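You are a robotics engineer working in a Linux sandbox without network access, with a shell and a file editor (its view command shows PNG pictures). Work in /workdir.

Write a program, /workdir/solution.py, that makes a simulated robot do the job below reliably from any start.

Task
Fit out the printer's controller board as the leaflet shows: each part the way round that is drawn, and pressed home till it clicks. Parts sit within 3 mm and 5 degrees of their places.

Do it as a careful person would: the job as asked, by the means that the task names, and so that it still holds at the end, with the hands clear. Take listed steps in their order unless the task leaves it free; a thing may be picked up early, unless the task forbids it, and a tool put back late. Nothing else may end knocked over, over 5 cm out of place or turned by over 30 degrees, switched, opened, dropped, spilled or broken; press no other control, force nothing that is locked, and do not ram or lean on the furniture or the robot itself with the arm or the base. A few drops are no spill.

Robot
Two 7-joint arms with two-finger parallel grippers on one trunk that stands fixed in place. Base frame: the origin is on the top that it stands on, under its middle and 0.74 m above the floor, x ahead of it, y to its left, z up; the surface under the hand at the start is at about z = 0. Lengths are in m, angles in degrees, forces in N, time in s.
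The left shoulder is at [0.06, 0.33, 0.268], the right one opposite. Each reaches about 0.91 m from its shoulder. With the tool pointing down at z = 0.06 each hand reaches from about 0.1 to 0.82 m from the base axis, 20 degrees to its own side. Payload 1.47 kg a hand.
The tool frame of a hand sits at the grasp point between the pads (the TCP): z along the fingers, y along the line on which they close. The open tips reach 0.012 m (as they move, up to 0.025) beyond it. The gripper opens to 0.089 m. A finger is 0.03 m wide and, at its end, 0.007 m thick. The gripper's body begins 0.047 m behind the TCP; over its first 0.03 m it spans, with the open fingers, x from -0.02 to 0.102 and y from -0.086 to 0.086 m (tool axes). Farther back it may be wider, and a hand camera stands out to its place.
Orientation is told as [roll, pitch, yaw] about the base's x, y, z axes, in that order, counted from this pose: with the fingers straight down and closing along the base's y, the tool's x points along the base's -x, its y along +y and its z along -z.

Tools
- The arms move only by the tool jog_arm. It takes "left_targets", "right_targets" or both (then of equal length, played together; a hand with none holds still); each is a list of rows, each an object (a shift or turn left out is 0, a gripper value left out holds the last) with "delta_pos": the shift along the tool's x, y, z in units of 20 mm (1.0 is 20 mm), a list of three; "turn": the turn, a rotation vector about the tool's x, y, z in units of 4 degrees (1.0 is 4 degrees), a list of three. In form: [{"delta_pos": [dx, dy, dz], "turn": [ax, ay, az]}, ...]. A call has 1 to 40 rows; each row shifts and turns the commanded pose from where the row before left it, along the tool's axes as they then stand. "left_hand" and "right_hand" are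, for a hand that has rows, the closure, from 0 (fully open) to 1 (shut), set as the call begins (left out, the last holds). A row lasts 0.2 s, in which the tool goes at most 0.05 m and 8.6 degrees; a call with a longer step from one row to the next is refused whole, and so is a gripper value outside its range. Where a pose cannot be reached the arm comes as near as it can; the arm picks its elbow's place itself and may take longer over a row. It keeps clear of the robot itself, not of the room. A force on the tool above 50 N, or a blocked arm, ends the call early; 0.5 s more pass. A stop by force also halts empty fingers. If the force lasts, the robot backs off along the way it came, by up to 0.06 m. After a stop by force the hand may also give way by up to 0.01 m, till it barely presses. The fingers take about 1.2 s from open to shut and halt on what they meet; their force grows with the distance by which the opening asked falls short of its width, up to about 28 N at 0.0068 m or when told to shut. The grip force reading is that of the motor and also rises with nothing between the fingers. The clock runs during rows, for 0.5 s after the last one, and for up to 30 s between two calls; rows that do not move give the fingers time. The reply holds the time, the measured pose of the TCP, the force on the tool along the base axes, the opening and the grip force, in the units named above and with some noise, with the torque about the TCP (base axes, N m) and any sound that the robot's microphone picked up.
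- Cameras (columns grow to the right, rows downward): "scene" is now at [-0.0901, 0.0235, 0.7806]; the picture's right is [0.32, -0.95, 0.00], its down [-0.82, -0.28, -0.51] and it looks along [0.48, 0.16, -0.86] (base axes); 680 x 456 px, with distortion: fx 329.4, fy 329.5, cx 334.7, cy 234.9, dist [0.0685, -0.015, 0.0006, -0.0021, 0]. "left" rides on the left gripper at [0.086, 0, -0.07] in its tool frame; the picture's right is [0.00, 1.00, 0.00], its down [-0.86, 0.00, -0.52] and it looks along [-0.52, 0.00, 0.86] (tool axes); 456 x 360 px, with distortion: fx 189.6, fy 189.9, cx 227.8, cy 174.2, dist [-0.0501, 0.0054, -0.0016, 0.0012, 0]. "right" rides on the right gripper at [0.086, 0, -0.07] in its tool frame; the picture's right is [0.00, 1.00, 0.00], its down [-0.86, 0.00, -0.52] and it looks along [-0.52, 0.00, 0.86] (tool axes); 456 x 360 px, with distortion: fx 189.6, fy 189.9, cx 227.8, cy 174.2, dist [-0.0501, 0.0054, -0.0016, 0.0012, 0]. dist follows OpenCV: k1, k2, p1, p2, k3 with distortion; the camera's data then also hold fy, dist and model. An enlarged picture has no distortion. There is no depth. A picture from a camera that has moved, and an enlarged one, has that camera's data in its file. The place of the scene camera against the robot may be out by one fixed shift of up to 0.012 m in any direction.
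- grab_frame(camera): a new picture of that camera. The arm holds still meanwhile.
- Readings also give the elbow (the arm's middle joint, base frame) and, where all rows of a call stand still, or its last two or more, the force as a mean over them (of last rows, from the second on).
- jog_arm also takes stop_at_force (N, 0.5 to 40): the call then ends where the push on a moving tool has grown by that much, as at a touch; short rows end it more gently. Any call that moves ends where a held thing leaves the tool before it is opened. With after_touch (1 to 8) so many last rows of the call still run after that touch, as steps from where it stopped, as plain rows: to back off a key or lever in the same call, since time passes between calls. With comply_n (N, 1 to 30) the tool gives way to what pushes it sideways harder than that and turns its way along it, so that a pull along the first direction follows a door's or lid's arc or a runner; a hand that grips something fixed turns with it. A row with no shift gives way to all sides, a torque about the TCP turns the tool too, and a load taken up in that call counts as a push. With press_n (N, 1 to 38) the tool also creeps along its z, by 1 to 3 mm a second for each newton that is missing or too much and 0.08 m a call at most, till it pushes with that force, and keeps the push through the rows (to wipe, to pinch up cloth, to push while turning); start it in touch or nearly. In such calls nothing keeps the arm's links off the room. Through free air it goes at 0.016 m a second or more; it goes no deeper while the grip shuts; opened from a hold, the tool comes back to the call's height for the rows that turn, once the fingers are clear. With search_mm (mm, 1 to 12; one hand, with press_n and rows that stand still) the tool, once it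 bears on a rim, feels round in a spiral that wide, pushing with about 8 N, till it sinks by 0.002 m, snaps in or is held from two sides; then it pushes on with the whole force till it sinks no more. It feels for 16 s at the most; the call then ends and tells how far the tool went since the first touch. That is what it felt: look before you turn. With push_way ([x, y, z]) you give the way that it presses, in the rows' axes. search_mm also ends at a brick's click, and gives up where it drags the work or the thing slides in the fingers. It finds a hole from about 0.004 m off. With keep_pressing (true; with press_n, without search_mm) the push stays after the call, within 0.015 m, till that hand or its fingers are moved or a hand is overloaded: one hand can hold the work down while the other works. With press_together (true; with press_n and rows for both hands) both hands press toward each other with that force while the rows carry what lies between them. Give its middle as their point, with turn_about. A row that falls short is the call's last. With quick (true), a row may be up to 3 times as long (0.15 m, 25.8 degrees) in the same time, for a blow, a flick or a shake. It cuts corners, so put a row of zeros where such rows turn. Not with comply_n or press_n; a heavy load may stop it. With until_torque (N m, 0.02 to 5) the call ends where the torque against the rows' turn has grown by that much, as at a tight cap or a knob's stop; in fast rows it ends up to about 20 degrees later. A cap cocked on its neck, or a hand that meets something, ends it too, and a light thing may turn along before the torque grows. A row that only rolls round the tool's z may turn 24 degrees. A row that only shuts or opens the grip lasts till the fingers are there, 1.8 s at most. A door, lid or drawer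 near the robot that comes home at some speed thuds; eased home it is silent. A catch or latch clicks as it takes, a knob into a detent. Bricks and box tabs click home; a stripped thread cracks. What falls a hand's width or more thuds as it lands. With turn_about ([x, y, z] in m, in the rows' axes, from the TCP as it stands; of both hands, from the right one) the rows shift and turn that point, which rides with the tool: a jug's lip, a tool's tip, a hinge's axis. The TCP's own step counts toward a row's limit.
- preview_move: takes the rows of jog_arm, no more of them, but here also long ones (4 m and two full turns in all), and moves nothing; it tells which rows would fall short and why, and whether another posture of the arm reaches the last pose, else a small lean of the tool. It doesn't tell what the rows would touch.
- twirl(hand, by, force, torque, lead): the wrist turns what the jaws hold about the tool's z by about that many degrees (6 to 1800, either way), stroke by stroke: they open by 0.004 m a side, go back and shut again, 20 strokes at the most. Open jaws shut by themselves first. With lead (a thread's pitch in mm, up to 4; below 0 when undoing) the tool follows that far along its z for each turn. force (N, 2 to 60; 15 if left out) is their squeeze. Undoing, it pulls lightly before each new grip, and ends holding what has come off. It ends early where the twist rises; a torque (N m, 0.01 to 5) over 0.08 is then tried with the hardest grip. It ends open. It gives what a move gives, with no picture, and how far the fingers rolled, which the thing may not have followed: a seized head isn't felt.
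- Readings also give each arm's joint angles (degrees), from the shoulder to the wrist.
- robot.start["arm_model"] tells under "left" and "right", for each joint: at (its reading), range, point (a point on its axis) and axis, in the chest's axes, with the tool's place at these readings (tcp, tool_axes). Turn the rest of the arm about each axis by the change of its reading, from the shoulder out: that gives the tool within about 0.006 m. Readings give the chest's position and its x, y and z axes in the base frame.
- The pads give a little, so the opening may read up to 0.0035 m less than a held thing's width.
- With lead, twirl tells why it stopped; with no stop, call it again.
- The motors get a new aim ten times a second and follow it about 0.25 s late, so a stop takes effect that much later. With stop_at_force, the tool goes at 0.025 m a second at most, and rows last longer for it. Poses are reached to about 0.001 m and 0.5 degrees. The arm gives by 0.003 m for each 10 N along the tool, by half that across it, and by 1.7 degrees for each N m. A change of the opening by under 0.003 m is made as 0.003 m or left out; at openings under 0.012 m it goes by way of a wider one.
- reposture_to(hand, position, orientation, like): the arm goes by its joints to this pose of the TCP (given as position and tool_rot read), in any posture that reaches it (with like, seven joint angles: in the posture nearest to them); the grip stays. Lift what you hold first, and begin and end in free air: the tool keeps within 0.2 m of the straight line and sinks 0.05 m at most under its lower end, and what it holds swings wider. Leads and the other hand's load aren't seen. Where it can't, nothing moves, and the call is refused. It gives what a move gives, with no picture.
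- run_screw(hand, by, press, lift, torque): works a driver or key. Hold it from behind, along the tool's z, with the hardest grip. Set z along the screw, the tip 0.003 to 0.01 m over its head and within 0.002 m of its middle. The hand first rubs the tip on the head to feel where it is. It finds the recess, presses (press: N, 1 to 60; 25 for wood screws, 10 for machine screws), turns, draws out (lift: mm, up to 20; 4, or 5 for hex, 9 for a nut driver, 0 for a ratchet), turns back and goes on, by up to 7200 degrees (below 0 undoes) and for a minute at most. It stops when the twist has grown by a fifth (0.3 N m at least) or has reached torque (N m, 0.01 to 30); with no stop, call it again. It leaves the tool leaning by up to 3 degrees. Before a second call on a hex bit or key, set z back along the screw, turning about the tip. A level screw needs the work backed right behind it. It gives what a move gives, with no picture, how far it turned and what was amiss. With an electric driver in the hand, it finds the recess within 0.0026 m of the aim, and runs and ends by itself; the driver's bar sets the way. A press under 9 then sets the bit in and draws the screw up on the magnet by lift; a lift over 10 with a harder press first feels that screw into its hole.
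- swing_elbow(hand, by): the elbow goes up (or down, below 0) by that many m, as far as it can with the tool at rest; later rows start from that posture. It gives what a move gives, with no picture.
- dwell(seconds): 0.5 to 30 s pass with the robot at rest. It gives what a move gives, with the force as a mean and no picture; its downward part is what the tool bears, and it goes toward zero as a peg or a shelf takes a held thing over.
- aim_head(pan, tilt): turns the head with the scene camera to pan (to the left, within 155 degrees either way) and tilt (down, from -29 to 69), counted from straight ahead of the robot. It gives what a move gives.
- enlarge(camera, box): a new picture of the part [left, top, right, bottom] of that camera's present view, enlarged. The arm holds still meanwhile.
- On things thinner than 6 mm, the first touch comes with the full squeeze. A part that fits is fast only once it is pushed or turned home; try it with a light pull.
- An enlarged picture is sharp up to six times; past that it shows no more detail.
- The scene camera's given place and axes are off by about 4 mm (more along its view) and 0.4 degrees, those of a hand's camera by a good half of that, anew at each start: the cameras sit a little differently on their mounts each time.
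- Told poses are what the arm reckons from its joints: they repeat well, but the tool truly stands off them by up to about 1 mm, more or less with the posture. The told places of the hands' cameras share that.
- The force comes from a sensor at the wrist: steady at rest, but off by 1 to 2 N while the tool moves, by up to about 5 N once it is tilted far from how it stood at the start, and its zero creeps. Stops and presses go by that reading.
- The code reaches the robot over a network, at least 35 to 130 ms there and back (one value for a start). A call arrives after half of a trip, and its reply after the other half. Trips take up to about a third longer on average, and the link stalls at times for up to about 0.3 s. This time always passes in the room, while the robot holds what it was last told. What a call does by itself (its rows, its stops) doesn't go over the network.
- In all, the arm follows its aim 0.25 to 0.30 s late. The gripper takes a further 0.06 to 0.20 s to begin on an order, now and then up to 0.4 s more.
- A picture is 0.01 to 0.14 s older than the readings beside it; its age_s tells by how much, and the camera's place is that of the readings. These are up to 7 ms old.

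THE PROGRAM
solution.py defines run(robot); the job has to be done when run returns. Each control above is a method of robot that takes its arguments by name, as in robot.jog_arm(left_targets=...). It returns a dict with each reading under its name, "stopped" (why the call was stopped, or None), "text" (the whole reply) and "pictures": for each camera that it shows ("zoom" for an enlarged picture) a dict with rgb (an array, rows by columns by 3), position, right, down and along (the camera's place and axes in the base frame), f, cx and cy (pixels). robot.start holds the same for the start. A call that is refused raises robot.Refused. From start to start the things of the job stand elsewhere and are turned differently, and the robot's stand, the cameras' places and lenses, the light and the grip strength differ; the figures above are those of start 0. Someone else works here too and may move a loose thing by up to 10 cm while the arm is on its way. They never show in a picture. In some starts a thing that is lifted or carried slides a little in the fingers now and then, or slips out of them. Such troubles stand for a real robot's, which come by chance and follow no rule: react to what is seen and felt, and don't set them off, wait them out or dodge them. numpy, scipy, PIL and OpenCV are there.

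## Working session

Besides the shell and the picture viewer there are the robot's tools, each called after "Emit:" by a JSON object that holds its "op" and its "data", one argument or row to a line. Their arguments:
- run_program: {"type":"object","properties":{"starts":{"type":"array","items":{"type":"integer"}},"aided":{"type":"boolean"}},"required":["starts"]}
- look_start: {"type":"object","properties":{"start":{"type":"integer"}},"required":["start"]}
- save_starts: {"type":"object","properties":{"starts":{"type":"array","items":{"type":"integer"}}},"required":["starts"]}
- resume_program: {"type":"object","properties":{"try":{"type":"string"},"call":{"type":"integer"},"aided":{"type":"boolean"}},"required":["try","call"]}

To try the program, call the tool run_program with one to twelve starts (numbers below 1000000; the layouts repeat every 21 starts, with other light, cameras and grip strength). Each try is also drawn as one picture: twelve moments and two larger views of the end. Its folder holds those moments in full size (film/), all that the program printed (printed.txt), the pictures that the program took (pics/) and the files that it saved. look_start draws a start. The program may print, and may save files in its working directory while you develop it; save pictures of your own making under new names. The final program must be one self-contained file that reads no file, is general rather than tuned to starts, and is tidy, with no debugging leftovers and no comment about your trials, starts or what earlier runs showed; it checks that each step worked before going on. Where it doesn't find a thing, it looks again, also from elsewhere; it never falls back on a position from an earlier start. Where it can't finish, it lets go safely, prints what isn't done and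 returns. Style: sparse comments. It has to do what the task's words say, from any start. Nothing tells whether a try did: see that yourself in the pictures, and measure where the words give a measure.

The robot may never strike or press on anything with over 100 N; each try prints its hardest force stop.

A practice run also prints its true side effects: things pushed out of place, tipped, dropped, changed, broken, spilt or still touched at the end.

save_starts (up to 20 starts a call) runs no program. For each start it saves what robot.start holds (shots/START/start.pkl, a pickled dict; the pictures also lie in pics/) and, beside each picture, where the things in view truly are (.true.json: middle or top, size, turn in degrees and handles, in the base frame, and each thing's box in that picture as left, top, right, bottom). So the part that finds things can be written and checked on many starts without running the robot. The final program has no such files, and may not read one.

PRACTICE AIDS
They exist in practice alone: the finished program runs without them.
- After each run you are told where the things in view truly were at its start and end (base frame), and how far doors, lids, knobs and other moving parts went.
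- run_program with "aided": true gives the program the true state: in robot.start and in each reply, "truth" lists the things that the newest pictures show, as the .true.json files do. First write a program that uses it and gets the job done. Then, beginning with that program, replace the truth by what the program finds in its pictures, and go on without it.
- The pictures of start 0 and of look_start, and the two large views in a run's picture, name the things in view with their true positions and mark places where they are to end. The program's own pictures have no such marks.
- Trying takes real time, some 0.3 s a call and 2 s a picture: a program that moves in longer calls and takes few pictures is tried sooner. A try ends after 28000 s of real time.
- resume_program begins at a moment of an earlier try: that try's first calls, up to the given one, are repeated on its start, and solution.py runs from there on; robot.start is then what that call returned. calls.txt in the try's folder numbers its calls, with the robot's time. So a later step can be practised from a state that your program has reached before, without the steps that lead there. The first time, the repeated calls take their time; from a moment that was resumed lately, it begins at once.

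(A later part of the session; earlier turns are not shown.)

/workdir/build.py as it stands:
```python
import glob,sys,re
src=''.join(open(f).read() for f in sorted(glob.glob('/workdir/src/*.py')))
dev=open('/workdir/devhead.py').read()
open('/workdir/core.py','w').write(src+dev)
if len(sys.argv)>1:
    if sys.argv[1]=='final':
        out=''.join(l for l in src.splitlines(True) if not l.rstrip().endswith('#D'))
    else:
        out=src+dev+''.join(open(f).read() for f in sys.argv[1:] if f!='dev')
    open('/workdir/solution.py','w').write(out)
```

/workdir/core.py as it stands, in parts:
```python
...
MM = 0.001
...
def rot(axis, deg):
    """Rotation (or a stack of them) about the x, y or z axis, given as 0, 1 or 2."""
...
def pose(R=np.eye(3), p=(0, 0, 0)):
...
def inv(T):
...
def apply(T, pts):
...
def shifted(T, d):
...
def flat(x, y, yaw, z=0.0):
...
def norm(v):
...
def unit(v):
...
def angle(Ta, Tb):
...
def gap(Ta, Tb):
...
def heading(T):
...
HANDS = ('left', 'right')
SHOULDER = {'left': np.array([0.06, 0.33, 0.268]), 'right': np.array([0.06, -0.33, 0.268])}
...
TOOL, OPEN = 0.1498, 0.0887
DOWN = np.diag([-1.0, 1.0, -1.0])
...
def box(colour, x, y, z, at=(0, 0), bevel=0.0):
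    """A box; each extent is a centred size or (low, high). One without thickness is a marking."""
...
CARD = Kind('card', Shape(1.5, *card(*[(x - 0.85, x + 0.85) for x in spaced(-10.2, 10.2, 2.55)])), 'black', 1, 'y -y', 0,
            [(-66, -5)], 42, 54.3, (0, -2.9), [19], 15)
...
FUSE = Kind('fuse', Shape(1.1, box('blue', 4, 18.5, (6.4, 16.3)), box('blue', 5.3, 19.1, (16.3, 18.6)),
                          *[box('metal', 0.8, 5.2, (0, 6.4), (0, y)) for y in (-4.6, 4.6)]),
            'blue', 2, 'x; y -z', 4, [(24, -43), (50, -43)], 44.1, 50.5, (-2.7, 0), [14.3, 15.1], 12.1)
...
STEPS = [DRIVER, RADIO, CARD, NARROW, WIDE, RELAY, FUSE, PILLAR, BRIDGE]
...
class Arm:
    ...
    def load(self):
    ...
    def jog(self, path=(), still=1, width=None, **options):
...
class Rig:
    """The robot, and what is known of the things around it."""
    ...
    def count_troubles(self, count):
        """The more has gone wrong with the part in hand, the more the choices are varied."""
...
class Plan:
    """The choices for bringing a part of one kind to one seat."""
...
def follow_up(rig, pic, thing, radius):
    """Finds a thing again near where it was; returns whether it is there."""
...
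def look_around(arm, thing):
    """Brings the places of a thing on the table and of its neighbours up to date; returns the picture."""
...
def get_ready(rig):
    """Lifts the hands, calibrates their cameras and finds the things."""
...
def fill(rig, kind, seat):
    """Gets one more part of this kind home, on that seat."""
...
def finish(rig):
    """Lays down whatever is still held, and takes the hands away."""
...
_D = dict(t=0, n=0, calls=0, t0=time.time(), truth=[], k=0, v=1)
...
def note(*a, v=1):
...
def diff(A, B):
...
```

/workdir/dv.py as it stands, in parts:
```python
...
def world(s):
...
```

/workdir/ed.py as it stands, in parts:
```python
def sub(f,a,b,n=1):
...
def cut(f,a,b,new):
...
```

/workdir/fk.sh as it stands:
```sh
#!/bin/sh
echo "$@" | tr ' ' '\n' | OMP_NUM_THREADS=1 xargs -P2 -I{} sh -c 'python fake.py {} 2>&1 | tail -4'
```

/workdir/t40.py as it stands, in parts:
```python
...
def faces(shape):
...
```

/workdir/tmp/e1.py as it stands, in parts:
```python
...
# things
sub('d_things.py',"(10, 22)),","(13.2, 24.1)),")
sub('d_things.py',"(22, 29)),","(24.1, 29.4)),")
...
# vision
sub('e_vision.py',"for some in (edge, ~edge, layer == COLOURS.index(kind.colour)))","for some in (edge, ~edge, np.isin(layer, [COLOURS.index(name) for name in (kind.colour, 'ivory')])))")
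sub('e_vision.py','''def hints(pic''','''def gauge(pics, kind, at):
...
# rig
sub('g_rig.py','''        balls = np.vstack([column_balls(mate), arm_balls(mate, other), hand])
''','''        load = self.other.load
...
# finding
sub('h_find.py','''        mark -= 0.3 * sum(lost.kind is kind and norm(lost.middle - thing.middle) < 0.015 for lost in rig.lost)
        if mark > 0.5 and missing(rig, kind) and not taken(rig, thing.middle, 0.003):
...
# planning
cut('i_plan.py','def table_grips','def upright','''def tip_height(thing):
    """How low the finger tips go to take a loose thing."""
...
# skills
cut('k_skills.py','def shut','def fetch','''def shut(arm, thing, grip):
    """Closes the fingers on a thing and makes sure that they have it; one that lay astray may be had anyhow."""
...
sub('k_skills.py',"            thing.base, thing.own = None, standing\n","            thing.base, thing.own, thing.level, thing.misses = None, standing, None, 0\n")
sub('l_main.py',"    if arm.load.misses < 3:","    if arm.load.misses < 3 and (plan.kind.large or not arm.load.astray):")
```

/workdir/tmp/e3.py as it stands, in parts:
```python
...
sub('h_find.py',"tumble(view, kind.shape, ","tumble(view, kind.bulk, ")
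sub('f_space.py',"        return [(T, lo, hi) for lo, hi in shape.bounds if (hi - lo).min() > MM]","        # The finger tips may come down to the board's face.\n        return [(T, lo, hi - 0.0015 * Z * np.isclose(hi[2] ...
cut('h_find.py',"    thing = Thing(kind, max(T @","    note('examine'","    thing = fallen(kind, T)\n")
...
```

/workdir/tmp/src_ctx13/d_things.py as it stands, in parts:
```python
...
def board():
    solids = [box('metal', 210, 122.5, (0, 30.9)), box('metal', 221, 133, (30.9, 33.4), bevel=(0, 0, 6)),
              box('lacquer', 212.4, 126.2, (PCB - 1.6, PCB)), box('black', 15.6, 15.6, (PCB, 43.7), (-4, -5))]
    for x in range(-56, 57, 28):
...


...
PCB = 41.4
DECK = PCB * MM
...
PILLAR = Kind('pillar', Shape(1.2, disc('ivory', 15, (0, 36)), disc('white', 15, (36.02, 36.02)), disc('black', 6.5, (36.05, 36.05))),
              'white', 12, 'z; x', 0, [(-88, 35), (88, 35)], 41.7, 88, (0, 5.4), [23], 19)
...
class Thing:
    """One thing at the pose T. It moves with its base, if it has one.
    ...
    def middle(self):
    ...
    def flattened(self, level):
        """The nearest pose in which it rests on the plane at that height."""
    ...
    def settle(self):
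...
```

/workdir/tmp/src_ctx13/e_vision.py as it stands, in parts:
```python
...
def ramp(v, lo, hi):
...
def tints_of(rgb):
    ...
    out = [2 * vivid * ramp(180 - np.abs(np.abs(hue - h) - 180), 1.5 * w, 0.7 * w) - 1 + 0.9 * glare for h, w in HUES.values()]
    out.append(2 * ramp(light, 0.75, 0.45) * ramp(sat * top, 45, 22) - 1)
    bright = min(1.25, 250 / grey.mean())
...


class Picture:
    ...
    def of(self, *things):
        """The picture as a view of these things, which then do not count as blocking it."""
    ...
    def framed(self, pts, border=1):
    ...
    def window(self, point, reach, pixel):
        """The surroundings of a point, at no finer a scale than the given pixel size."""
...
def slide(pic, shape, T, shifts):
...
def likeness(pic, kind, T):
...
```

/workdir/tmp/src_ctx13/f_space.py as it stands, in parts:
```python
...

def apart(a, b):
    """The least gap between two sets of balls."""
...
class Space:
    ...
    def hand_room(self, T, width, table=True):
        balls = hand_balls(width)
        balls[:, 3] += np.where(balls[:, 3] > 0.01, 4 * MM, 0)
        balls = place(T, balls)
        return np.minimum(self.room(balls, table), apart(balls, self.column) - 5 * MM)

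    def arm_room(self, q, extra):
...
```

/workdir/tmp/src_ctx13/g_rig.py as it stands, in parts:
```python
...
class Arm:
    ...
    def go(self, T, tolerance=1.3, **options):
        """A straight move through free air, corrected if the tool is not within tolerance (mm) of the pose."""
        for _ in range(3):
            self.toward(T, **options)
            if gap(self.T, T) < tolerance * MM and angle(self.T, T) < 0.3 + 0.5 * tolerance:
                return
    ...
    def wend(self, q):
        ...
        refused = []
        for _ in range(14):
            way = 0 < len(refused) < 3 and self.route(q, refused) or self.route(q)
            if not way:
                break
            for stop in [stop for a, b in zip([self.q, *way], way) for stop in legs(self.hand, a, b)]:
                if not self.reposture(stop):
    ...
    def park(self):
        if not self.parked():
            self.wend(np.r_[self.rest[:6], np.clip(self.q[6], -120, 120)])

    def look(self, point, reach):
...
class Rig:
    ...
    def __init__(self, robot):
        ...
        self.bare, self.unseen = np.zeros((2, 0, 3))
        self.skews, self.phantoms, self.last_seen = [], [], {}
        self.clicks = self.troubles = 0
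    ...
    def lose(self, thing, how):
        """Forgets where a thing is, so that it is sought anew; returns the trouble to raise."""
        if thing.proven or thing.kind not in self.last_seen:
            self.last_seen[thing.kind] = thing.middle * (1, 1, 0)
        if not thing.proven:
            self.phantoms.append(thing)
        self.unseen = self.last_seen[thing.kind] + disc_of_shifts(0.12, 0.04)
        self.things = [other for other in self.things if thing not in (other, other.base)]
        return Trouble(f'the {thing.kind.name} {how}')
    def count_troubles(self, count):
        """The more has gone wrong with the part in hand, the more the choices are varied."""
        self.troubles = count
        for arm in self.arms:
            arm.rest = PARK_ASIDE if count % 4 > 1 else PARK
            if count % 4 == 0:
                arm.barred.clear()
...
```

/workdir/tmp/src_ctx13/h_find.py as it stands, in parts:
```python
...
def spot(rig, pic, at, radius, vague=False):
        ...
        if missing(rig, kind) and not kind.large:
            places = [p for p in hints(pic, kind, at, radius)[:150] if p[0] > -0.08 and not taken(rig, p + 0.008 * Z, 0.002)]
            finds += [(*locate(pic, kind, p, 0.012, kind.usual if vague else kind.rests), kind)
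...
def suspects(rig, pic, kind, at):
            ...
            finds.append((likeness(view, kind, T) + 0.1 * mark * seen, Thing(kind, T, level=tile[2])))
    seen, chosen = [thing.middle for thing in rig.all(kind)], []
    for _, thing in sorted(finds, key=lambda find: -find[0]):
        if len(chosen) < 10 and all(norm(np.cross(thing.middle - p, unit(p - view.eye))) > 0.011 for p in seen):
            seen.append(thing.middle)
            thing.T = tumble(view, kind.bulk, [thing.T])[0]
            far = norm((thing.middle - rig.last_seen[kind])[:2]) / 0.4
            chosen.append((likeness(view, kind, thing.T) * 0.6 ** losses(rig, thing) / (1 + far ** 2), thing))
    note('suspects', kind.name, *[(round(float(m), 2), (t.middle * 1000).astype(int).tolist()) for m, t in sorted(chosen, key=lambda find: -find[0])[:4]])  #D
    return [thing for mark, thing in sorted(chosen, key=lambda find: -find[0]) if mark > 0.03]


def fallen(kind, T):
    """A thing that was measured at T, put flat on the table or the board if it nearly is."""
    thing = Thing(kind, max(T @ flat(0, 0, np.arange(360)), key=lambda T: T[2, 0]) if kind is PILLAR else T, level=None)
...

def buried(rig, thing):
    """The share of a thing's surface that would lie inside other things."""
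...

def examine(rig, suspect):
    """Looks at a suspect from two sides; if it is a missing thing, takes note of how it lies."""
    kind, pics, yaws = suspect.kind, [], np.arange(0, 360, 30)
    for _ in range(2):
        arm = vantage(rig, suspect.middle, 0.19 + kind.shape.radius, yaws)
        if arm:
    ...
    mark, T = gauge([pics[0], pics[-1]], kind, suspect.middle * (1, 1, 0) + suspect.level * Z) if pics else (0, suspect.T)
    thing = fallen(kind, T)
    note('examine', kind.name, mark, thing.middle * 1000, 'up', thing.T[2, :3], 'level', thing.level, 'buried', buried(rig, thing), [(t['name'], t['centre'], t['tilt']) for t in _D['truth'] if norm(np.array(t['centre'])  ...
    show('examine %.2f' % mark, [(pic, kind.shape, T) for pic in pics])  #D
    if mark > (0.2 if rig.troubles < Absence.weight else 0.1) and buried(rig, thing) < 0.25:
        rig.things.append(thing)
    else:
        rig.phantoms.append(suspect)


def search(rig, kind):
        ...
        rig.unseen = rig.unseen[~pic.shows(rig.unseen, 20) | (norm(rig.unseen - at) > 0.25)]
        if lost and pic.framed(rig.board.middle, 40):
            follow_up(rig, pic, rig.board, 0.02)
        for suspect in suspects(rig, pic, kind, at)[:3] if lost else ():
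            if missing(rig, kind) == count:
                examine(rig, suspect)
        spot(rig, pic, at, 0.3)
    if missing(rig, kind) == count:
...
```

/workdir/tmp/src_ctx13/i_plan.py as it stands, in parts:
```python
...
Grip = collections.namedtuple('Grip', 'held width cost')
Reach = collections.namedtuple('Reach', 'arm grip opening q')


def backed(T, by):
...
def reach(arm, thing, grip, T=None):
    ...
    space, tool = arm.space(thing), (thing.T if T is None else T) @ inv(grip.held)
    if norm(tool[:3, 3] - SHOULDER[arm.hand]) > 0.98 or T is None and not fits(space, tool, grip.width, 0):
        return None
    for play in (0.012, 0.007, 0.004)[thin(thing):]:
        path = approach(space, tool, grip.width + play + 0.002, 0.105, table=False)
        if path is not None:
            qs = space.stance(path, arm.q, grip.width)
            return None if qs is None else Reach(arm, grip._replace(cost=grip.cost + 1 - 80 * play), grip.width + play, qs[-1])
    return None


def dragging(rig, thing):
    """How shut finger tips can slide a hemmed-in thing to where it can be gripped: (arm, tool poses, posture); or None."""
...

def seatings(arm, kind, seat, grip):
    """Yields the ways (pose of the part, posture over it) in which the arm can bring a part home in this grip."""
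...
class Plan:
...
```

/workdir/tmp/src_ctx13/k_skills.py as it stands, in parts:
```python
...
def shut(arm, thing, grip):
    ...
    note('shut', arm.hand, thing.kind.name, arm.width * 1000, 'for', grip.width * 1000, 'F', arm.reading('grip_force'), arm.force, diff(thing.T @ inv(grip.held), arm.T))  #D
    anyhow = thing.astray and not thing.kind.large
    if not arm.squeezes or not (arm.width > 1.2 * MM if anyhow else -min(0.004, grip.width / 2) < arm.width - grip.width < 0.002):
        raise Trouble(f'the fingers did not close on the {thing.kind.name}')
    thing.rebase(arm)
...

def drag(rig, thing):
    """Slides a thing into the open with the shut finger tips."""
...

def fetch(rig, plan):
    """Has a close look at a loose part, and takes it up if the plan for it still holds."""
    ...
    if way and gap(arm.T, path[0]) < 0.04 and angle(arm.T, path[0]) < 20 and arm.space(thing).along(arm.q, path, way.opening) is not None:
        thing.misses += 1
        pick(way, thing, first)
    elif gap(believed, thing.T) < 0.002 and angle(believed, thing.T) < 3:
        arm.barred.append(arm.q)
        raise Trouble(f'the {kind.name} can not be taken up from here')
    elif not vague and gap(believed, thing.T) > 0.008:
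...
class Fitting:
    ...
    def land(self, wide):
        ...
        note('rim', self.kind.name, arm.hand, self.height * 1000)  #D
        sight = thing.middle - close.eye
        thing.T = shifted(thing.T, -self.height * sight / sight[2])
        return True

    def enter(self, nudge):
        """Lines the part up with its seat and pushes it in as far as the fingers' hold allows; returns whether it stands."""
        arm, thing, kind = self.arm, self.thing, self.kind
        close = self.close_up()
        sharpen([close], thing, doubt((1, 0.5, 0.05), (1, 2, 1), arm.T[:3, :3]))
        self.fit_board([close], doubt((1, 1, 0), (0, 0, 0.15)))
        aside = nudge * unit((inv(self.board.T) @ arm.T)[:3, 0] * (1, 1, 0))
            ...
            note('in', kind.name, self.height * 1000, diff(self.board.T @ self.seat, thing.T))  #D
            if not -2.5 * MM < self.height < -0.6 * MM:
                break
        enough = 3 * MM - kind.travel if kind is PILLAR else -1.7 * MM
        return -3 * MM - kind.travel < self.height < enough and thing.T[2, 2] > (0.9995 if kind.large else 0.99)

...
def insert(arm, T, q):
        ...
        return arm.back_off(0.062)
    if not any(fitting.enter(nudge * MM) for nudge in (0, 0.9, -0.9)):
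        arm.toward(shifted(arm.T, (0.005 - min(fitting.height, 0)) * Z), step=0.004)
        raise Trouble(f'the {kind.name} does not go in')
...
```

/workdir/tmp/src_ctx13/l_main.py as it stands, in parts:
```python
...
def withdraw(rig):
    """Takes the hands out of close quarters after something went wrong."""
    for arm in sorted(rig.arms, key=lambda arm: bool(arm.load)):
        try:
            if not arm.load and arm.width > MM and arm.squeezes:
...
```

```bash
cd /workdir && cat > tmp/e15.py <<'EOF'
import sys; sys.path.insert(0,'/workdir')
from ed import *
# 1
sub('k_skills.py',"""    anyhow = thing.astray and not thing.kind.large
    if not arm.squeezes or not (arm.width > 1.2 * MM if anyhow else -min(0.004, grip.width / 2) < arm.width - grip.width < 0.002):
""","""    anyhow, wider = thing.astray and not thing.kind.large, 0.002 + 0.002 * thing.kind.large
    if not arm.squeezes or not (arm.width > 1.2 * MM if anyhow else -min(0.004, grip.width / 2) < arm.width - grip.width < wider):
""")
# 2
sub('k_skills.py',"""        sight = thing.middle - close.eye
        thing.T = shifted(thing.T, -self.height * sight / sight[2])
        return True
""","""        sight = thing.middle - close.eye
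        shifts = -self.height * np.linspace(sight / sight[2], Z, 9)
        if abs(self.height) > 1.3 * MM:
            view = self.close_up().of(thing).window(thing.middle, thing.shape.radius + 0.008, 0.22 * thing.shape.step)
            note('rim shift', (slide(view, self.kind.detail, thing.T, shifts)[1] - thing.T)[:3, 3] * 1000, 'sight', shifts[0] * 1000)  #D
            thing.T = slide(view, self.kind.detail, thing.T, shifts)[1]
        else:
            thing.T = shifted(thing.T, shifts[0])
        return True
""")
sub('k_skills.py',"""        for _ in range(3):
            if not self.clicked and kind is not PILLAR and self.height < -0.6 * MM:
""","""        bite = max(0.6 * MM, kind.travel - 0.008)
        for _ in range(3):
            if not self.clicked and kind is not PILLAR and self.height < -bite:
""")
sub('k_skills.py',"""            if not -2.5 * MM < self.height < -0.6 * MM:
                break
        enough = 3 * MM - kind.travel if kind is PILLAR else -1.7 * MM
        return -3 * MM - kind.travel < self.height < enough and""","""            if not -2.5 * MM < self.height < -bite:
                break
        enough = kind.travel - 3 * MM if kind is PILLAR else max(bite, 1.7 * MM)
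        return enough < -self.height < kind.travel + 3 * MM and""")
sub('k_skills.py',"""    if not any(fitting.enter(nudge * MM) for nudge in (0, 0.9, -0.9)):
""","""    nudge = 1.6 * MM if thing.misses == 2 else 0.9 * MM
    if not any(fitting.enter(side * nudge) for side in (0, 1, -1)):
""")
# 3
sub('f_space.py',"""        balls = hand_balls(width)
        balls[:, 3] += np.where(balls[:, 3] > 0.01, 4 * MM, 0)
        balls = place(T, balls)
        return np.minimum(self.room(balls, table), apart(balls, self.column) - 5 * MM)
""","""        balls, wide = hand_balls(width), hand_balls(max(width, 0.07))
        bulky = balls[:, 3:] > 0.01
        # The robot keeps a hand off the arms' columns as if it were wide open.
        balls, wide = (place(T, some + bulky * (0, 0, 0, 4 * MM)) for some in (balls, np.where(bulky, wide, balls)))
        return np.minimum(self.room(balls, table), apart(wide, np.vstack([column_balls(hand) for hand in HANDS])) - 5 * MM)
""")
# 4
sub('g_rig.py',"self.skews, self.phantoms, self.last_seen = [], [], {}","self.skews, self.phantoms, self.tried, self.last_seen = [], [], [], {}")
sub('g_rig.py',"""        self.troubles = count
""","""        self.troubles = count
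        if not count:
            self.tried.clear()
""")
sub('i_plan.py',"""    if norm(tool[:3, 3] - SHOULDER[arm.hand]) > 0.98 or T is None and not fits(space, tool, grip.width, 0):
        return None
""","""    failures = sum(gap(tool, other) < 0.01 and angle(tool, other) < 10 for other in arm.rig.tried)
    if failures > 1 or norm(tool[:3, 3] - SHOULDER[arm.hand]) > 0.98 or T is None and not fits(space, tool, grip.width, 0):
        return None
""")
sub('i_plan.py',"""            qs = space.stance(path, arm.q, grip.width)
            return None if qs is None else Reach(arm, grip._replace(cost=grip.cost + 1 - 80 * play), grip.width + play, qs[-1])
""","""            qs, cost = space.stance(path, arm.q, grip.width), grip.cost + 1 - 80 * play + 3 * failures
            return None if qs is None else Reach(arm, grip._replace(cost=cost), grip.width + play, qs[-1])
""")
# 5
sub('g_rig.py',"""        if not self.parked():
            self.wend(np.r_[self.rest[:6], np.clip(self.q[6], -120, 120)])
""","""        \"\"\"Goes to rest; the other arm does so first if its hand is beside this one's upper arm.\"\"\"
        mate = self.other
        crowded = not self.parked() and apart(place(mate.T, mate.balls()), arm_balls(self.hand, self.q)[:7]) < 0.08
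        for arm in (mate, self)[not crowded:]:
            if not arm.parked():
                arm.wend(np.r_[arm.rest[:6], np.clip(arm.q[6], -120, 120)])
""")
# 6
sub('g_rig.py',"""        if thing.proven or thing.kind not in self.last_seen:
            self.last_seen[thing.kind] = thing.middle * (1, 1, 0)
        if not thing.proven:
            self.phantoms.append(thing)
        self.unseen = self.last_seen[thing.kind] + disc_of_shifts(0.12, 0.04)
""","""        if thing.proven or thing.misses and thing.kind not in self.last_seen:
            self.last_seen[thing.kind] = thing.middle * (1, 1, 0)
        if not thing.proven:
            self.phantoms.append(thing)
        self.unseen = self.last_seen[thing.kind] + disc_of_shifts(0.12, 0.04) if thing.kind in self.last_seen else self.unseen[:0]
""")
sub('h_find.py',"if p[0] > -0.08 and not taken","if p[0] > -0.04 and not taken")
cut('h_find.py',"    seen, chosen = [thing.middle for thing in rig.all(kind)], []","def fallen",'''    seen, chosen = [thing.middle for thing in rig.all(kind)], []
    for _, thing in sorted(finds, key=lambda find: -find[0]):
        if len(chosen) < 10 and thing.middle[0] > -0.08 and all(norm(np.cross(thing.middle - p, unit(p - view.eye))) > 0.011 for p in seen):
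            seen.append(thing.middle)
            thing.T = tumble(view, kind.bulk, [thing.T])[0]
            far = norm((thing.middle - rig.last_seen.get(kind, at))[:2]) / 0.4
            chosen.append((likeness(view, kind, thing.T) / (1 + far ** 2), thing))
    chosen.sort(key=lambda find: -find[0] / (1 + losses(rig, find[1])))
    note('suspects', kind.name, *[(round(float(m), 2), (t.middle * 1000).astype(int).tolist()) for m, t in chosen[:4]])  #D
    return [thing for mark, thing in chosen if mark > 0.03]


''')
sub('h_find.py',"""    for _ in range(14):
        if not len(rig.unseen):
            survey(rig, *rig.rng.uniform((-10, 48), (30, 64)))
            rig.unseen = work_places(rig)
""","""    for view in range(14):
        if not len(rig.unseen):
            survey(rig, *rig.rng.uniform((-10, 48), (30, 64)))
            if view or not len(rig.unseen):
                rig.unseen = work_places(rig)
""")
sub('h_find.py',"""        if lost and pic.framed(rig.board.middle, 40):
            follow_up(rig, pic, rig.board, 0.02)
        for suspect in suspects(rig, pic, kind, at)[:3] if lost else ():
            if missing(rig, kind) == count:
                examine(rig, suspect)
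""","""        if lost or rig.troubles > 3:
            if pic.framed(rig.board.middle, 40):
                follow_up(rig, pic, rig.board, 0.02)
            for suspect in suspects(rig, pic, kind, at)[:3]:
                if missing(rig, kind) == count:
                    examine(rig, suspect)
""")
# 7
sub('l_main.py',"""    for arm in sorted(rig.arms, key=lambda arm: bool(arm.load)):
        try:""","""    for arm in sorted((arm for arm in rig.arms if arm.T[2, 3] < 0.5), key=lambda arm: bool(arm.load)):
        try:""")
# 8
cut('h_find.py',"def buried(rig, thing):","def examine","")
sub('h_find.py',"""    kind, pics, yaws = suspect.kind, [], np.arange(0, 360, 30)
""","""    kind, pics, yaws = suspect.kind, [], np.arange(0, 360, 30)
    rig.phantoms.append(suspect)
""")
sub('h_find.py',"""    thing = fallen(kind, T)
""","""    thing = fallen(kind, T)
    gaps = clearance(rig.things, apply(thing.T, thing.shape.rough.faces[:, :3]))
    mark *= 1.5 if thing.lies_flat else 0.5 if gaps.min() > 0.005 else 1
""")
sub('h_find.py',"'buried', buried(rig, thing),","'buried', np.mean(gaps < -MM), 'gap', gaps.min() * 1000,")
sub('h_find.py',"""    if mark > (0.2 if rig.troubles < Absence.weight else 0.1) and buried(rig, thing) < 0.25:
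        rig.things.append(thing)
    else:
        rig.phantoms.append(suspect)
""","""    if mark > (0.19 if rig.troubles < Absence.weight else 0.1) and np.mean(gaps < -MM) < 0.25:
        rig.things.append(thing)
        rig.phantoms.remove(suspect)
""")
sub('f_space.py',"""def apart(a, b):""","""def clearance(things, pts):
    \"\"\"About how far points are from the table and the solids of these things; below zero inside them.\"\"\"
    gaps = pts[..., 2]
    for thing in things:
        if norm(pts - thing.middle).min() < thing.shape.radius + 0.01:
            local = apply(inv(thing.T), pts)[..., None, :]
            gaps = np.minimum(gaps, np.maximum(thing.shape.bounds[:, 0] - local, local - thing.shape.bounds[:, 1]).max(-1).min(-1))
    return gaps


def apart(a, b):""")
sub('e_vision.py',"out.append(2 * ramp(light, 0.75, 0.45) * ramp(sat * top, 45, 22) - 1)","out.append(2 * ramp(top / max(grey.mean(), 130), 0.75, 0.45) * ramp(sat * top, 45, 22) - 1)")
# 9
sub('d_things.py',"""box('black', 15.6, 15.6, (PCB, 43.7), (-4, -5))]""","""box('black', 15.6, 15.6, (PCB, 43.7), (-4, -5)),
              box('metal', 9.4, 3.9, (PCB, 43.6), (14.3, -8.7))]""")
# 10
cut('i_plan.py',"def dragging(rig, thing):","def seatings",'''def strokes(rig, thing):
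    """Shifts that bring a hemmed-in thing to where it can be gripped, with their costs."""
    board, mid, laid = rig.board, thing.middle, Thing(thing.kind, thing.flattened(0))
    others = [other for other in rig.things if other is not thing]
    space, grips, found = Space('left', others, np.zeros((0, 4)), rig.area), free_grips(laid)[:12], []
    body = mid + 0.85 * (apply(thing.T, thing.shape.rough.edges[:, :3]) - mid)
    for way in rot(2, heading(board.T) + np.arange(0, 360, 15))[:, :, 0]:
        shifts = np.arange(0.008, 0.1, 0.004)[:, None] * way
        beyond = (np.abs(apply(inv(board.T), mid + shifts)) - board.shape.hi)[:, :2].max(1)
        fall = (mid[2] > DECK) * np.select([beyond > 0.008, beyond > -0.012], [2, 9])
        ends = shifted(spun(laid.T, laid.shape, (0, 20, -20))[:, None], shifts + np.outer(DECK * (beyond < 0) + 0.003, Z))
        handy = np.mean([space.hand_room(ends @ inv(grip.held), grip.width + 0.01, False) > 0.003 for grip in grips], (0, 1))
        blocked = np.maximum.accumulate((clearance(others, body + shifts[:, None]) < 0).mean(1))
        outward = -np.minimum(space.inside(mid + shifts), 0)
        cost = norm(shifts) / 0.03 + 6 * np.exp(-6 * handy) + fall + 30 * blocked + outward / 0.01
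        found.append((cost.min() + rig.rng.normal(0, 0.3 + 0.1 * rig.troubles), shifts[cost.argmin()]))
    return sorted(found, key=lambda stroke: stroke[0])


def cast(balls, pts, way):
    """How far sets of balls can go along a way till they touch one of the points."""
    to = pts - balls[..., None, :3]
    along = to @ way
    slack = balls[..., 3:] ** 2 - norm(to) ** 2 + along ** 2
    return np.where(slack > 0, along - np.sqrt(np.abs(slack)), 1).min((-1, -2))


def toes(rig, thing, shift, width, on_top, count=150):
    """Tool poses, with their costs, from which the lowest finger tip can slide a thing by that shift."""
    rng, mid, way = rig.rng, thing.middle, -Z if on_top else unit(shift)
    pts = apply(thing.T, np.vstack([thing.shape.rough.edges[::2, :3], thing.shape.rough.faces[::2, :3]]))
    floor, top = pts[:, 2].min(), pts[:, 2].max()
    tilts = np.c_[rng.choice((7, 16, 28) if width else (0, 0, 16), count), rng.choice((0, 0, 20, 40), count)] * rng.choice((-1, 1), (count, 2))
    R = rot(2, np.degrees(np.arctan2(shift[1], shift[0])) + rng.choice(range(0, 360, 15 if on_top else 90), count))
    R = R @ DOWN @ rot(0, tilts[:, 0]) @ rot(1, tilts[:, 1])
    tips = hand_balls(width)[hand_balls(width)[:, 3] < 0.01]
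    balls = place(pose(R), tips)
    soles = balls[..., :3] - balls[..., 3:] * Z
    weight = np.exp((soles[..., 2:].min(1, keepdims=True) - soles[..., 2:]) / 0.0003)
    aside = np.cross(way, rng.normal(0, 0.25 * thing.shape.radius, (count, 3))) * (1, 1, 0)
    height = top if on_top else floor + 0.0006 + (top - floor - 0.002) * rng.random((count, 1)) ** 2
    T = pose(R, mid * (1, 1, 0) + height * Z + aside - (weight * soles).sum(1) / weight.sum(1) - 0.06 * way)
    ahead = cast(place(T, tips), pts, way)
    T = shifted(T, (ahead[:, None] - 0.003 * (not on_top)) * way)
    path = shifted(T, np.linspace(0, shift, int(norm(shift) / 0.008) + 2)[:, None])
    room = around(thing, rig.things).hand_room(path, width, False).min(0)
    cost = np.abs(tilts).sum(1) / 30 + norm(aside) / 0.004 + 0.5 * bool(width) - np.minimum(room, 0.002) / 0.001
    cost += 2 * (thing.lies_flat != on_top) + (0 if on_top else (height[:, 0] - floor) / 0.005)
    clear = (room > 0.0004) & (np.abs(ahead - 0.06) < (0.003 if on_top and thing.lies_flat else 0.04))
    return zip(cost[clear], T[clear])


def raking(rig, thing):
    """How a finger tip can slide a hemmed-in thing into the open, pressing on it or pushing from behind; None if it can't."""
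    options = [(cost + more, T, shift, width, on_top) for cost, shift in strokes(rig, thing)[:8]
               for width, on_top in itertools.product((0, 0.045, OPEN), (True, False))
               for more, T in sorted(toes(rig, thing, shift, width, on_top), key=lambda toe: toe[0])[:3]]
    for _, T, shift, width, on_top in sorted(options, key=lambda option: option[0])[:40]:
        over = shifted(T, 0.03 * Z)
        path = np.array([backed(over, 0.08), over, T, shifted(T, shift), shifted(over, shift + 0.05 * Z)])
        for arm in rig.arms:
            space = arm.space(thing)
            qs = space.stance(path, arm.q, width) if space.hand_room(path, width, False).min() > 0 else None
            if qs is not None:
                note('raking', _, 'width', width * 1000, 'top', on_top, 'tilt', np.degrees(np.arccos(min(-T[2, 2], 1))), shift * 1000)  #D
                return Rake(arm, path, width, on_top, qs[0])
    return None


''')
sub('i_plan.py',"""Reach = collections.namedtuple('Reach', 'arm grip opening q')
""","""Reach = collections.namedtuple('Reach', 'arm grip opening q')
Rake = collections.namedtuple('Rake', 'arm path opening on_top q')
""")
cut('k_skills.py',"def drag(rig, thing):","def fetch",'''def rake(way, thing):
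    """Slides a thing into the open with a finger tip."""
    arm, rig = way.arm, way.arm.rig
    on_board, believed = thing.middle[2] > DECK, thing.middle
    anchor = rig.board if on_board else thing
    spot = apply(inv(anchor.T), believed)
    note('rake', thing.kind.name, thing.middle * 1000, arm.hand)  #D
    arm.travel(way.q)
    arm.grip(OPEN)
    look_around(arm, thing)
    if norm(thing.middle - believed) > 0.005:
        return
    _, over, start, end, out = shifted(way.path, (apply(anchor.T, spot) - believed) * (1, 1, 0))
    shift = (end - start)[:3, 3]
    arm.go(over, tolerance=3, width=way.opening, still=4)
    arm.go(shifted(start, 0.018 * Z))
    touched = arm.feel(shifted(start, -0.004 * way.on_top * Z), 0.001, 3)
    note('on', touched, diff(start, arm.T), arm.force)  #D
    if way.on_top and touched:
        arm.move(shifted(arm.aim, shift), step=0.002, press_n=5, push_way=(-arm.T[2, :3]).tolist())
    elif not way.on_top:
        arm.feel(shifted(arm.aim, shift + 0.0006 * touched * Z), 0.002, 4)
    note('raked', diff(end, arm.T), arm.force)  #D
    thing.T = shifted(thing.T, (arm.T - start)[:3, 3] * (1, 1, 0))
    arm.toward(shifted(arm.T, (out[2, 3] - arm.T[2, 3]) * Z))
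    if not (way.on_top and touched and thing.lies_flat) or on_board and not taken(rig, thing.middle * (1, 1, 0) + 0.03 * Z, MM):
        thing.proven = True
        raise rig.lose(thing, 'has been moved')


''')
sub('k_skills.py',"""    if not way:
        return drag(rig, thing)
""","""    if not kind.large and not thing.base and (len(rig.tried) > 2 - thing.astray or not way and (thing.astray or rig.troubles > 1)):
        rig.tried.clear()
        rig.board.settle()
        raked = raking(rig, thing)
        if raked:
            return rake(raked, thing)
    if not way:
        raise Trouble(f'there is no way to take up a {kind.name}')
""")
sub('k_skills.py',"""        thing.misses += 1
        pick(way, thing, first)
""","""        thing.misses += 1
        rig.tried.append(path[-1])
        pick(way, thing, first)
        rig.tried.clear()
""")
EOF
python tmp/e15.py && python build.py && python -c "import core" && cat fake.py | head -80
```

```text
import os,sys
s=int(sys.argv[1]); os.environ['LOG']=f'tmp/fake{s}.log'; open(os.environ['LOG'],'w')
from dv import *
import core,traceback
rig=world(s); rig.unseen=np.zeros((0,3))
for t in rig.all(CARD): t.rebase(rig.all(HOLDER)[0]); t.vague=True
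for a in rig.arms: a.aim=a.T
rig.extent=rig.area
HI=[]
class R:
    class Refused(Exception): pass
    start=rig.robot.start; t=0
    def out(self,**k): return dict(stopped=None,t=self.t,**k)
    def jog_arm(self,**k):
        for a in rig.arms:
            rows=k.get(a.hand+'_targets')
            if not rows: continue
            assert 1<=len(rows)<=40,len(rows)
            T=a.aim; path=[]; w=a.width; stop=None
            for r in rows:
                d=np.array(r.get('delta_pos',[0,0,0]))*.02; v=np.array(r.get('turn',[0,0,0]))*4
                assert norm(d)<=.05 and norm(v)<=8.6,(d,v)
                T=T@pose(Rotation.from_rotvec(v,degrees=True).as_matrix(),d); path.append(T)
                if 'stop_at_force' in k and a.load:
                    P=T@a.load.own; K=a.load.kind; f=(inv(rig.board.T)@P)[:3,3]; off=min(norm((f-S[:3,3])[:2]) for S in K.seats)
                    under=(K.seats[0][2,3]+(K.travel if off>.002 else .0002)-f[2]) if off<.01 else -apply(P,corners(K.shape.lo,K.shape.hi))[:,2].min()
                    if under>0: path[-1]=shifted(T,under*Z); stop='line'; break
            qs=follow(a.hand,a.q,path)
            if qs is None: note('FOLLOW FAILS'); qs=[a.q]
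            setq(a,qs[-1]); c=k.get(a.hand+'_hand')
            if c is not None: w=OPEN*(1-c) if c<1 else core._D.pop('expect',0.0)
            rig.read[a.hand+'_width']=w; self.t+=.6+.2*len(rows)+(.6 if c==1 else 0)
        return dict(stopped=stop,t=self.t)
    def reposture_to(self,hand,position,orientation,like):
        if rig.arms[HANDS.index(hand)].load: HI.append((position[2],np.array(like)))
        a=rig.arms[HANDS.index(hand)]; w=a.width; self.t+=.85+np.abs(a.q-like).max()/45
        setq(a,np.array(like)); rig.read[hand+'_width']=w; return self.out()
    def enlarge(self,camera,box):
        self.t+=.1; return self.out(pictures=dict(zoom=dict(rig.lenses[camera])))
    def aim_head(self,**k): return self.out()
rig.robot=R(); core.Arm.squeezes=property(lambda self: bool(self.load) or self.width<0.06)
sh=core.shut
def shut(arm,thing,grip): core._D['expect']=grip.width; sh(arm,thing,grip)
def push(arm,*a): arm.rig.clicks+=arm.load.kind is not PILLAR; return 0
def fu(rig,pic,thing,radius): thing.vague=False; return True
def rc(rig,card):
    arm=vantage(rig,card.middle,0.2,heading(card.T)+np.array([90,65,115,-90,-65,-115])); assert arm; card.vague=False
core.shut,core.push,core.follow_up,core.read_card=shut,push,fu,rc
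core.sharpen=lambda *a,**k:1.0; core.check_load=lambda *a:False; core.shake_in=lambda p,t,b:t.T; core.keep=core.show=lambda *a,**k:None; core.bare=lambda p:0
out=[]
for kind in STEPS:
    for seat in kind.seats:
        t0,c0=time.process_time(),rig.robot.t
        try: fill(rig,kind,seat); ok=''
        except Trouble as e: ok='!'+str(e); finish(rig)
        out.append(f'{kind.name[:4]} {rig.robot.t-c0:.0f}/{time.process_time()-t0:.0f}{ok}')
finish(rig)
L=open(os.environ['LOG']).read()
print(s,' '.join(out),'T',int(rig.robot.t),'lay',L.count(' lay '),'trouble',L.count('TROUBLE'),'follow',L.count('FOLLOW'),'zmax %.2f'%max(h[0] for h in HI),'bent',sum(h[1][5]<0 or abs(h[1][4])>130 for h in HI))
```

```bash
cd /workdir && cat > t80.py <<'EOF'
from dv import *
import sys
seed=int(sys.argv[1]); rng=np.random.default_rng(seed)
for trial in range(int(sys.argv[2])):
    s=int(rng.integers(20)); rig=world(s); rig.extent=rig.area
    for a in rig.arms: a.aim=a.T
    kind=[CARD,FUSE][trial%2]; B=rig.board
    for K in STEPS[:STEPS.index(kind)]:
        for t,seat in zip(rig.all(K),K.seats): t.base,t.own=B,seat
    th=rig.all(kind)[0]; th.base=None; others=[t for t in rig.things if t is not th]
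    while True:
        T=B.T@flat(rng.uniform(-.104,.104),rng.uniform(-.06,.06),rng.uniform(0,360),DECK)@kind.usual[rng.integers(len(kind.usual))]
        pts=apply(T,np.vstack([kind.shape.edges[:,:3],kind.shape.faces[:,:3]]))
        if clearance(others,pts+1e-4*Z).min()>=0: break
    th.own,th.level=T,DECK
    out=[s,kind.name,(apply(inv(B.T),th.middle)*1000).round().tolist()[:2]]
    for i in range(3):
        t0=time.time()
        if Plan(rig,kind,kind.seats[0]).pick([th])[1]: out.append('PICK'); break
        t1=time.time(); r=raking(rig,th)
        if not r: out.append('NONE'); break
        sh=(r.path[3]-r.path[2])[:3,3]; th.T=shifted(th.T,sh)
        p=apply(inv(B.T),th.middle)
        out.append(f"[{t1-t0:.0f}+{time.time()-t1:.0f}s {r.arm.hand[0]} w{r.opening*1000:.0f} top{r.on_top:d} tilt{np.degrees(np.arccos(min(1,-r.path[2][2,2]))):.0f} ->{(p[:2]*1000).round().tolist()}]")
        if (np.abs(p[:2])>B.shape.hi[:2]).any():
            th.level=0.0; th.T=shifted(th.T,0.012*unit(sh)); th.settle()
    print(*out,flush=True)
EOF
export OMP_NUM_THREADS=1; (timeout 500 python t80.py 1 24 > tmp/a.txt 2>&1 &) ; timeout 500 python t80.py 2 24 > tmp/b.txt 2>&1; cat tmp/a.txt tmp/b.txt
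```

```text
9 card [98.0, 2.0] PICK
8 fuse [-96.0, 3.0] PICK
12 card [-40.0, -13.0] [0+26s l w0 top1 tilt20 ->[-20.0, -18.0]] PICK
4 fuse [29.0, -14.0] PICK
14 card [-101.0, -1.0] [0+41s l w0 top1 tilt0 ->[-165.0, -1.0]] PICK
15 fuse [104.0, -29.0] PICK
5 card [-88.0, 56.0] PICK
15 fuse [-24.0, -19.0] PICK
9 card [97.0, -5.0] PICK
1 fuse [-24.0, 7.0] PICK
8 card [96.0, 18.0] [0+40s l w45 top1 tilt7 ->[88.0, 31.0]] PICK
14 fuse [-59.0, -21.0] [0+27s l w89 top1 tilt16 ->[-143.0, -21.0]] PICK
3 card [102.0, 27.0] [0+31s l w89 top1 tilt16 ->[98.0, 43.0]] PICK
13 fuse [38.0, -7.0] PICK
0 card [-87.0, -22.0] [0+30s l w0 top1 tilt0 ->[-143.0, -22.0]] PICK
13 fuse [39.0, -20.0] [0+26s l w89 top1 tilt7 ->[29.0, -3.0]] PICK
14 card [97.0, 59.0] PICK
6 fuse [91.0, 48.0] PICK
16 card [104.0, -3.0] PICK
11 fuse [-53.0, -25.0] [0+31s l w45 top1 tilt7 ->[-97.0, -25.0]] PICK
11 card [90.0, 54.0] PICK
1 fuse [-102.0, -8.0] PICK
11 card [96.0, -13.0] [0+25s l w0 top1 tilt0 ->[92.0, -20.0]] [0+25s l w0 top1 tilt0 ->[98.0, -9.0]] PICK
12 fuse [-102.0, 17.0] PICK
16 card [-28.0, 3.0] PICK
2 fuse [-93.0, 57.0] PICK
19 card [85.0, 21.0] [0+31s l w89 top1 tilt7 ->[93.0, 29.0]] PICK
8 fuse [97.0, 53.0] PICK
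5 card [-102.0, 47.0] [0+32s l w89 top1 tilt7 ->[-98.0, 54.0]] PICK
3 fuse [102.0, 56.0] PICK
6 card [103.0, -56.0] [0+49s l w0 top1 tilt0 ->[90.0, -106.0]] PICK
6 fuse [-87.0, 9.0] [0+26s l w89 top1 tilt16 ->[-95.0, 9.0]] [0+28s l w0 top1 tilt0 ->[-97.0, 1.0]] [0+30s l w0 top1 tilt0 ->[-95.0, -6.0]]
14 card [88.0, 2.0] [0+39s l w0 top1 tilt0 ->[96.0, -12.0]] [0+47s l w0 top1 tilt0 ->[164.0, -12.0]] PICK
11 fuse [-103.0, 32.0] PICK
11 card [97.0, 11.0] [0+27s l w89 top1 tilt28 ->[97.0, 35.0]] PICK
4 fuse [-104.0, 53.0] [0+41s l w0 top1 tilt0 ->[-156.0, 23.0]] PICK
18 card [93.0, 2.0] [0+21s l w0 top1 tilt0 ->[98.0, 7.0]] PICK
11 fuse [36.0, -7.0] PICK
19 card [103.0, 58.0] PICK
5 fuse [-81.0, 17.0] [0+37s l w45 top1 tilt7 ->[-149.0, 17.0]] PICK
0 card [92.0, 11.0] [0+23s l w0 top1 tilt0 ->[92.0, -13.0]] [0+21s l w0 top1 tilt0 ->[98.0, -19.0]] PICK
10 fuse [-31.0, -16.0] PICK
1 card [97.0, 55.0] PICK
13 fuse [-40.0, -6.0] PICK
```

```bash
cd /workdir && python - <<'EOF'
from ed import *
sub('i_plan.py',"6 * np.exp(-6 * handy)","10 * np.exp(-8 * handy)")
sub('k_skills.py',"""    if not (way.on_top and touched and thing.lies_flat) or on_board and not taken(rig, thing.middle * (1, 1, 0) + 0.03 * Z, MM):
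""","""    if not (way.on_top and touched and thing.lies_flat) or on_board and overhang(rig.board, thing.middle) > -0.008:
""")
sub('i_plan.py',"""        beyond = (np.abs(apply(inv(board.T), mid + shifts)) - board.shape.hi)[:, :2].max(1)
""","""        beyond = overhang(board, mid + shifts)
""")
sub('i_plan.py',"""def strokes(rig, thing):""","""def overhang(board, pts):
    return (np.abs(apply(inv(board.T), pts)) - board.shape.hi)[..., :2].max(-1)


def strokes(rig, thing):""")
EOF
python build.py; grep -h -A9 " dragged " runs/0[23]*/log.txt | cut -c1-130 | grep -v " rep " | head -40; cat devhead.py
```

```text
441s c192 dragged [-0.7 -0.5 -0.5 -0.2 -0.3 0.2] [-1.9 -0.7 5.6]
442s c193 way fuse [453.7 466.8 43.6] left open 31.10 19.10 tilt 0.00
    . 447s c195 again board [1.16] 0.60 [0.4 -1.9 -0.8 0.0 -0.0 -0.0]
    . 447s c195 fit board 0.90 [0.2 -0.2 -0.2 -0.0 -0.0 0.0]
    . 447s c196 again fuse [1.1, 1.1] 0.72 [0.1 -2.4 0.2 -0.4 -0.0 -0.0]
    . 450s c198 fit fuse 0.93 [-0.3 0.0 0.4 -0.0 -0.1 -0.0]
    . 454s c200 ! jog_arm stopped in row 7 (left hand): the force on the tool changed by as much as was asked; the commanded pose 
    . 454s c200 touch [-0.3 0.8 1.1 0.2 -0.0 -0.2] -0.16 [-0.6 -0.2 0.6]
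456s c202 shut left fuse 19.20 for 19.10 F [28.0] [-0.6 -0.2 0.2] [-0.2 0.6 0.1 0.1 -0.0 -0.2]
--
1312s c692 dragged [0.5 -1.1 -0.1 0.1 -0.1 -0.1] [0.0 0.4 6.0]
1313s c693 drag card [425.1 385.4 42.5] [-14.7 8.5 0.0 0.0 0.0 -30.0]
    . 1318s c696 again board [1.04] 0.51 [0.4 1.2 -0.6 -0.1 -0.0 -0.1]
    . 1318s c696 fit board 0.75 [-0.2 -0.3 -0.1 0.0 -0.0 0.0]
    . 1318s c697 again card [1.31, 1.34] 0.98 [-0.3 -0.3 -4.1 -0.1 -4.4 0.0]
1318s c697 TROUBLE there is no way to take up a card
    . 1332s c699 ! jog_arm None {'right hand out of reach, approached as far as the arm can': 'row 1 (row 1: the arm is stretched;
1332s c699 TROUBLE there is no way to take up a card
    . 1343s c700 ! jog_arm None {'right hand out of reach, approached as far as the arm can': 'row 1 (row 1: the arm is stretched;
--
1824s c1064 dragged [0.1 -0.0 0.4 0.0 0.0 0.2] [0.1 1.6 5.1]
1826s c1065 way fuse [389.8 141.1 2.2] left open 31.10 19.10 tilt 0.00
    . 1830s c1067 again fuse [1.07, 1.14, 1.14] 1.00 [0.3 0.6 -4.6 -0.4 -0.0 -0.0]
1830s c1067 way fuse [387.4 145.1 2.2] left open 31.10 19.10 tilt 0.00
    . 1834s c1069 again fuse [1.26, 1.26] 1.00 [-0.1 0.1 -0.1 0.3 0.0 0.0]
    . 1836s c1071 fit fuse 0.98 [0.1 -0.2 0.4 -0.1 -0.0 -0.1]
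    . 1839s c1073 ! jog_arm stopped in row 5 (left hand): the force on the tool changed by as much as was asked; the commanded pos
    . 1839s c1073 touch [0.2 0.1 1.1 -0.1 -0.2 -0.2] -0.06 [0.3 0.3 -0.1]


# ---- dev only
import pickle, time, os
_D = dict(t=0, n=0, calls=0, t0=time.time(), truth=[], k=0, v=1)
def _f(a):
    if isinstance(a, (float, np.floating)): return f'{a:.2f}'
    if isinstance(a, np.ndarray) and a.dtype.kind == 'f': return '[' + ' '.join(f'{x:.1f}' for x in a.ravel()) + ']'
    return str(a)
def note(*a, v=1):
    with open(os.environ.get('LOG', 'log.txt'), 'a') as f: print(('' if v == 1 else '    . ') + f"{_D['t']:.0f}s c{_D['calls']}", *map(_f, a), file=f)
def diff(A, B):
    E = inv(A) @ B
    return np.r_[E[:3, 3] * 1000, Rotation.from_matrix(E[:3, :3]).as_rotvec(degrees=True)]
def trace(rig, tool, args, reply):
    _D['calls'] += 1; _D['t'] = reply.get('t', _D['t']); _D['rig'] = rig
    if reply.get('truth') and reply.get('pictures'): _D['truth'] = reply['truth']
    odd = [k for k in reply if k not in _D.setdefault('keys', set(rig.robot.start) | {'stopped', 'text', 'left_mean force', 'right_mean force', 'stops so far'}) and 'stopped' not in k and 'since' not in k and 'allow' not in k and 'times' not in k]
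    if reply.get('stopped') or odd: note('!', tool, str(reply.get('stopped'))[:110], {k: reply[k] for k in odd}, v=2)
def sketch(pic, items, centre=None, half=None, size=330, text=None):
    if centre is None: centre = apply(items[0][1], items[0][0].middle)
    if half is None: half = items[0][0].radius * 1.25
    c = pic.project(centre); k = size / (2 * half / pic.pixel(centre))
    M = np.array([[k, 0, size / 2 - k * c[0]], [0, k, size / 2 - k * c[1]]])
    im = cv2.warpAffine(np.ascontiguousarray(pic.rgb[..., ::-1]), M, (size, size), flags=cv2.INTER_CUBIC)
    for sh, T in items:
        pts, uv, n, l = pic.outline(sh, T); ok = pic.shows(pts)
        for p in uv[ok] * k + M[:, 2]: cv2.circle(im, tuple(np.round(p * 16).astype(int)), 9, (255, 0, 255), -1, cv2.LINE_AA, 4)
    if text: cv2.putText(im, text, (3, 14), 0, 0.45, (0, 255, 255), 1, cv2.LINE_AA)
    return im
def show(tag, views, centre=None, half=None):
    for pic, shape, T in views:
        _D['n'] += 1
        cv2.imwrite(f"v{_D['n']:03d}_{tag.replace(' ', '_')}.jpg", sketch(pic, [(shape, T)], centre, half, text=f"{_D['n']} c{_D['calls']} {tag}"), [1, 88])
def bare(pic):
    names = {id(v.shape): k for k, v in globals().items() if isinstance(v, Kind)}; names[id(BARE_HOLDER)] = 'BARE_HOLDER'
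    return dict(rgb=cv2.imencode('.png', pic.rgb)[1], f=pic.f, centre=pic.centre, T=pic.T, balls=pic.balls,
                blockers=[(names.get(id(s)) or round(float(s.bounds[3, 0, 1] - 0.00084 * 0) * 2, 4), T) for s, T in pic.blockers.values()])
def keep(tag, pic, **more):
    pickle.dump(dict(bare(pic), **more), open(f"k{_D['calls']:04d}_{tag.replace(' ', '_')}.pkl", 'wb'))
_run = run
def run(robot):
    import traceback
    try: _run(robot)
    except Exception: note('CRASH', traceback.format_exc())
    note('END real', int(time.time() - _D['t0']))
```

```bash
cd /workdir && cat > x17.py <<'EOF'


_advance, _dropped = advance, collections.Counter()
def advance(rig, plan):
    arm = next((a for a in rig.arms if a.load), None)
    key = plan.kind, tuple(plan.seat[:3, 3])
    if not arm or _dropped[key] >= 1 + (plan.kind is CARD) or arm.load.astray or plan.kind not in (CARD, FUSE):
        return _advance(rig, plan)
    _dropped[key] += 1
    rig.count_troubles(0)
    rng, thing = rig.rng, arm.load
    for _ in range(200):
        p = apply(rig.board.T, np.r_[plan.seat[:2, 3] * 0.9 + rng.normal(0, 0.015, 2), rng.uniform(0.11, 0.15)])
        lean = rng.normal(0, 12, 3) * (1, 1, 0)
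        R = Rotation.from_rotvec(lean, degrees=True).as_matrix() @ rot(2, rng.uniform(0, 360)) @ DOWN
        way = rot(2, rng.uniform(0, 360))[:, 0] * rng.uniform(0, 0.01)
        path = [pose(R, p - way), pose(R, p + way)]
        space = arm.space()
        qs = space.stance(path, arm.q, 0.03) if space.room(place(np.array(path), arm.balls())).min() > 0.015 else None
        if qs is not None: break
    else:
        return
    arm.travel(qs[0])
    trouble = rig.lose(thing, 'was dropped for the test')
    arm.move(path[1], step=0.015, width=min(arm.width + 0.03, OPEN))
    arm.jog(still=8)
    raise trouble


def run(robot):
    import traceback
    rig = Rig(robot)
    rng = rig.rng = np.random.default_rng(int(abs(robot.start['left_position'][0]) * 1e5) + 1)
    try:
        get_ready(rig)
        for kind, seat in ((CARD, 0), (FUSE, 0), (FUSE, 1)):
            try: fill(rig, kind, kind.seats[seat])
            except Trouble as e:
                note('GIVEUP', e); finish(rig)
        finish(rig)
    except Exception:
        note('CRASH', traceback.format_exc())
    note('END real', int(time.time() - _D['t0']))
EOF
export OMP_NUM_THREADS=1; time timeout 560 ./fk.sh 9 6
```

```text
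6 driv 46/2 driv 50/1 driv 49/1 driv 65/3 driv 68/4 radi 25/1 card 39/1 narr 45/2 narr 78/5 wide 44/2 rela 47/2 fuse 48/4 fuse 78/6 pill 30/2 pill 37/3 fan  36/1 T 789 lay 4 trouble 0 follow 0 zmax 0.22 bent 1
9 driv 47/2 driv 53/1 driv 52/2 driv 52/1 driv 61/2 radi 34/1 card 37/1 narr 51/2 narr 84/25 wide 49/2 rela 45/2 fuse 53/3 fuse 56/2 pill 30/3 pill 51/13 fan  41/1 T 799 lay 1 trouble 4 follow 0 zmax 0.21 bent 2
real	1m9.592s
user	1m44.831s
sys	0m1.226s
```

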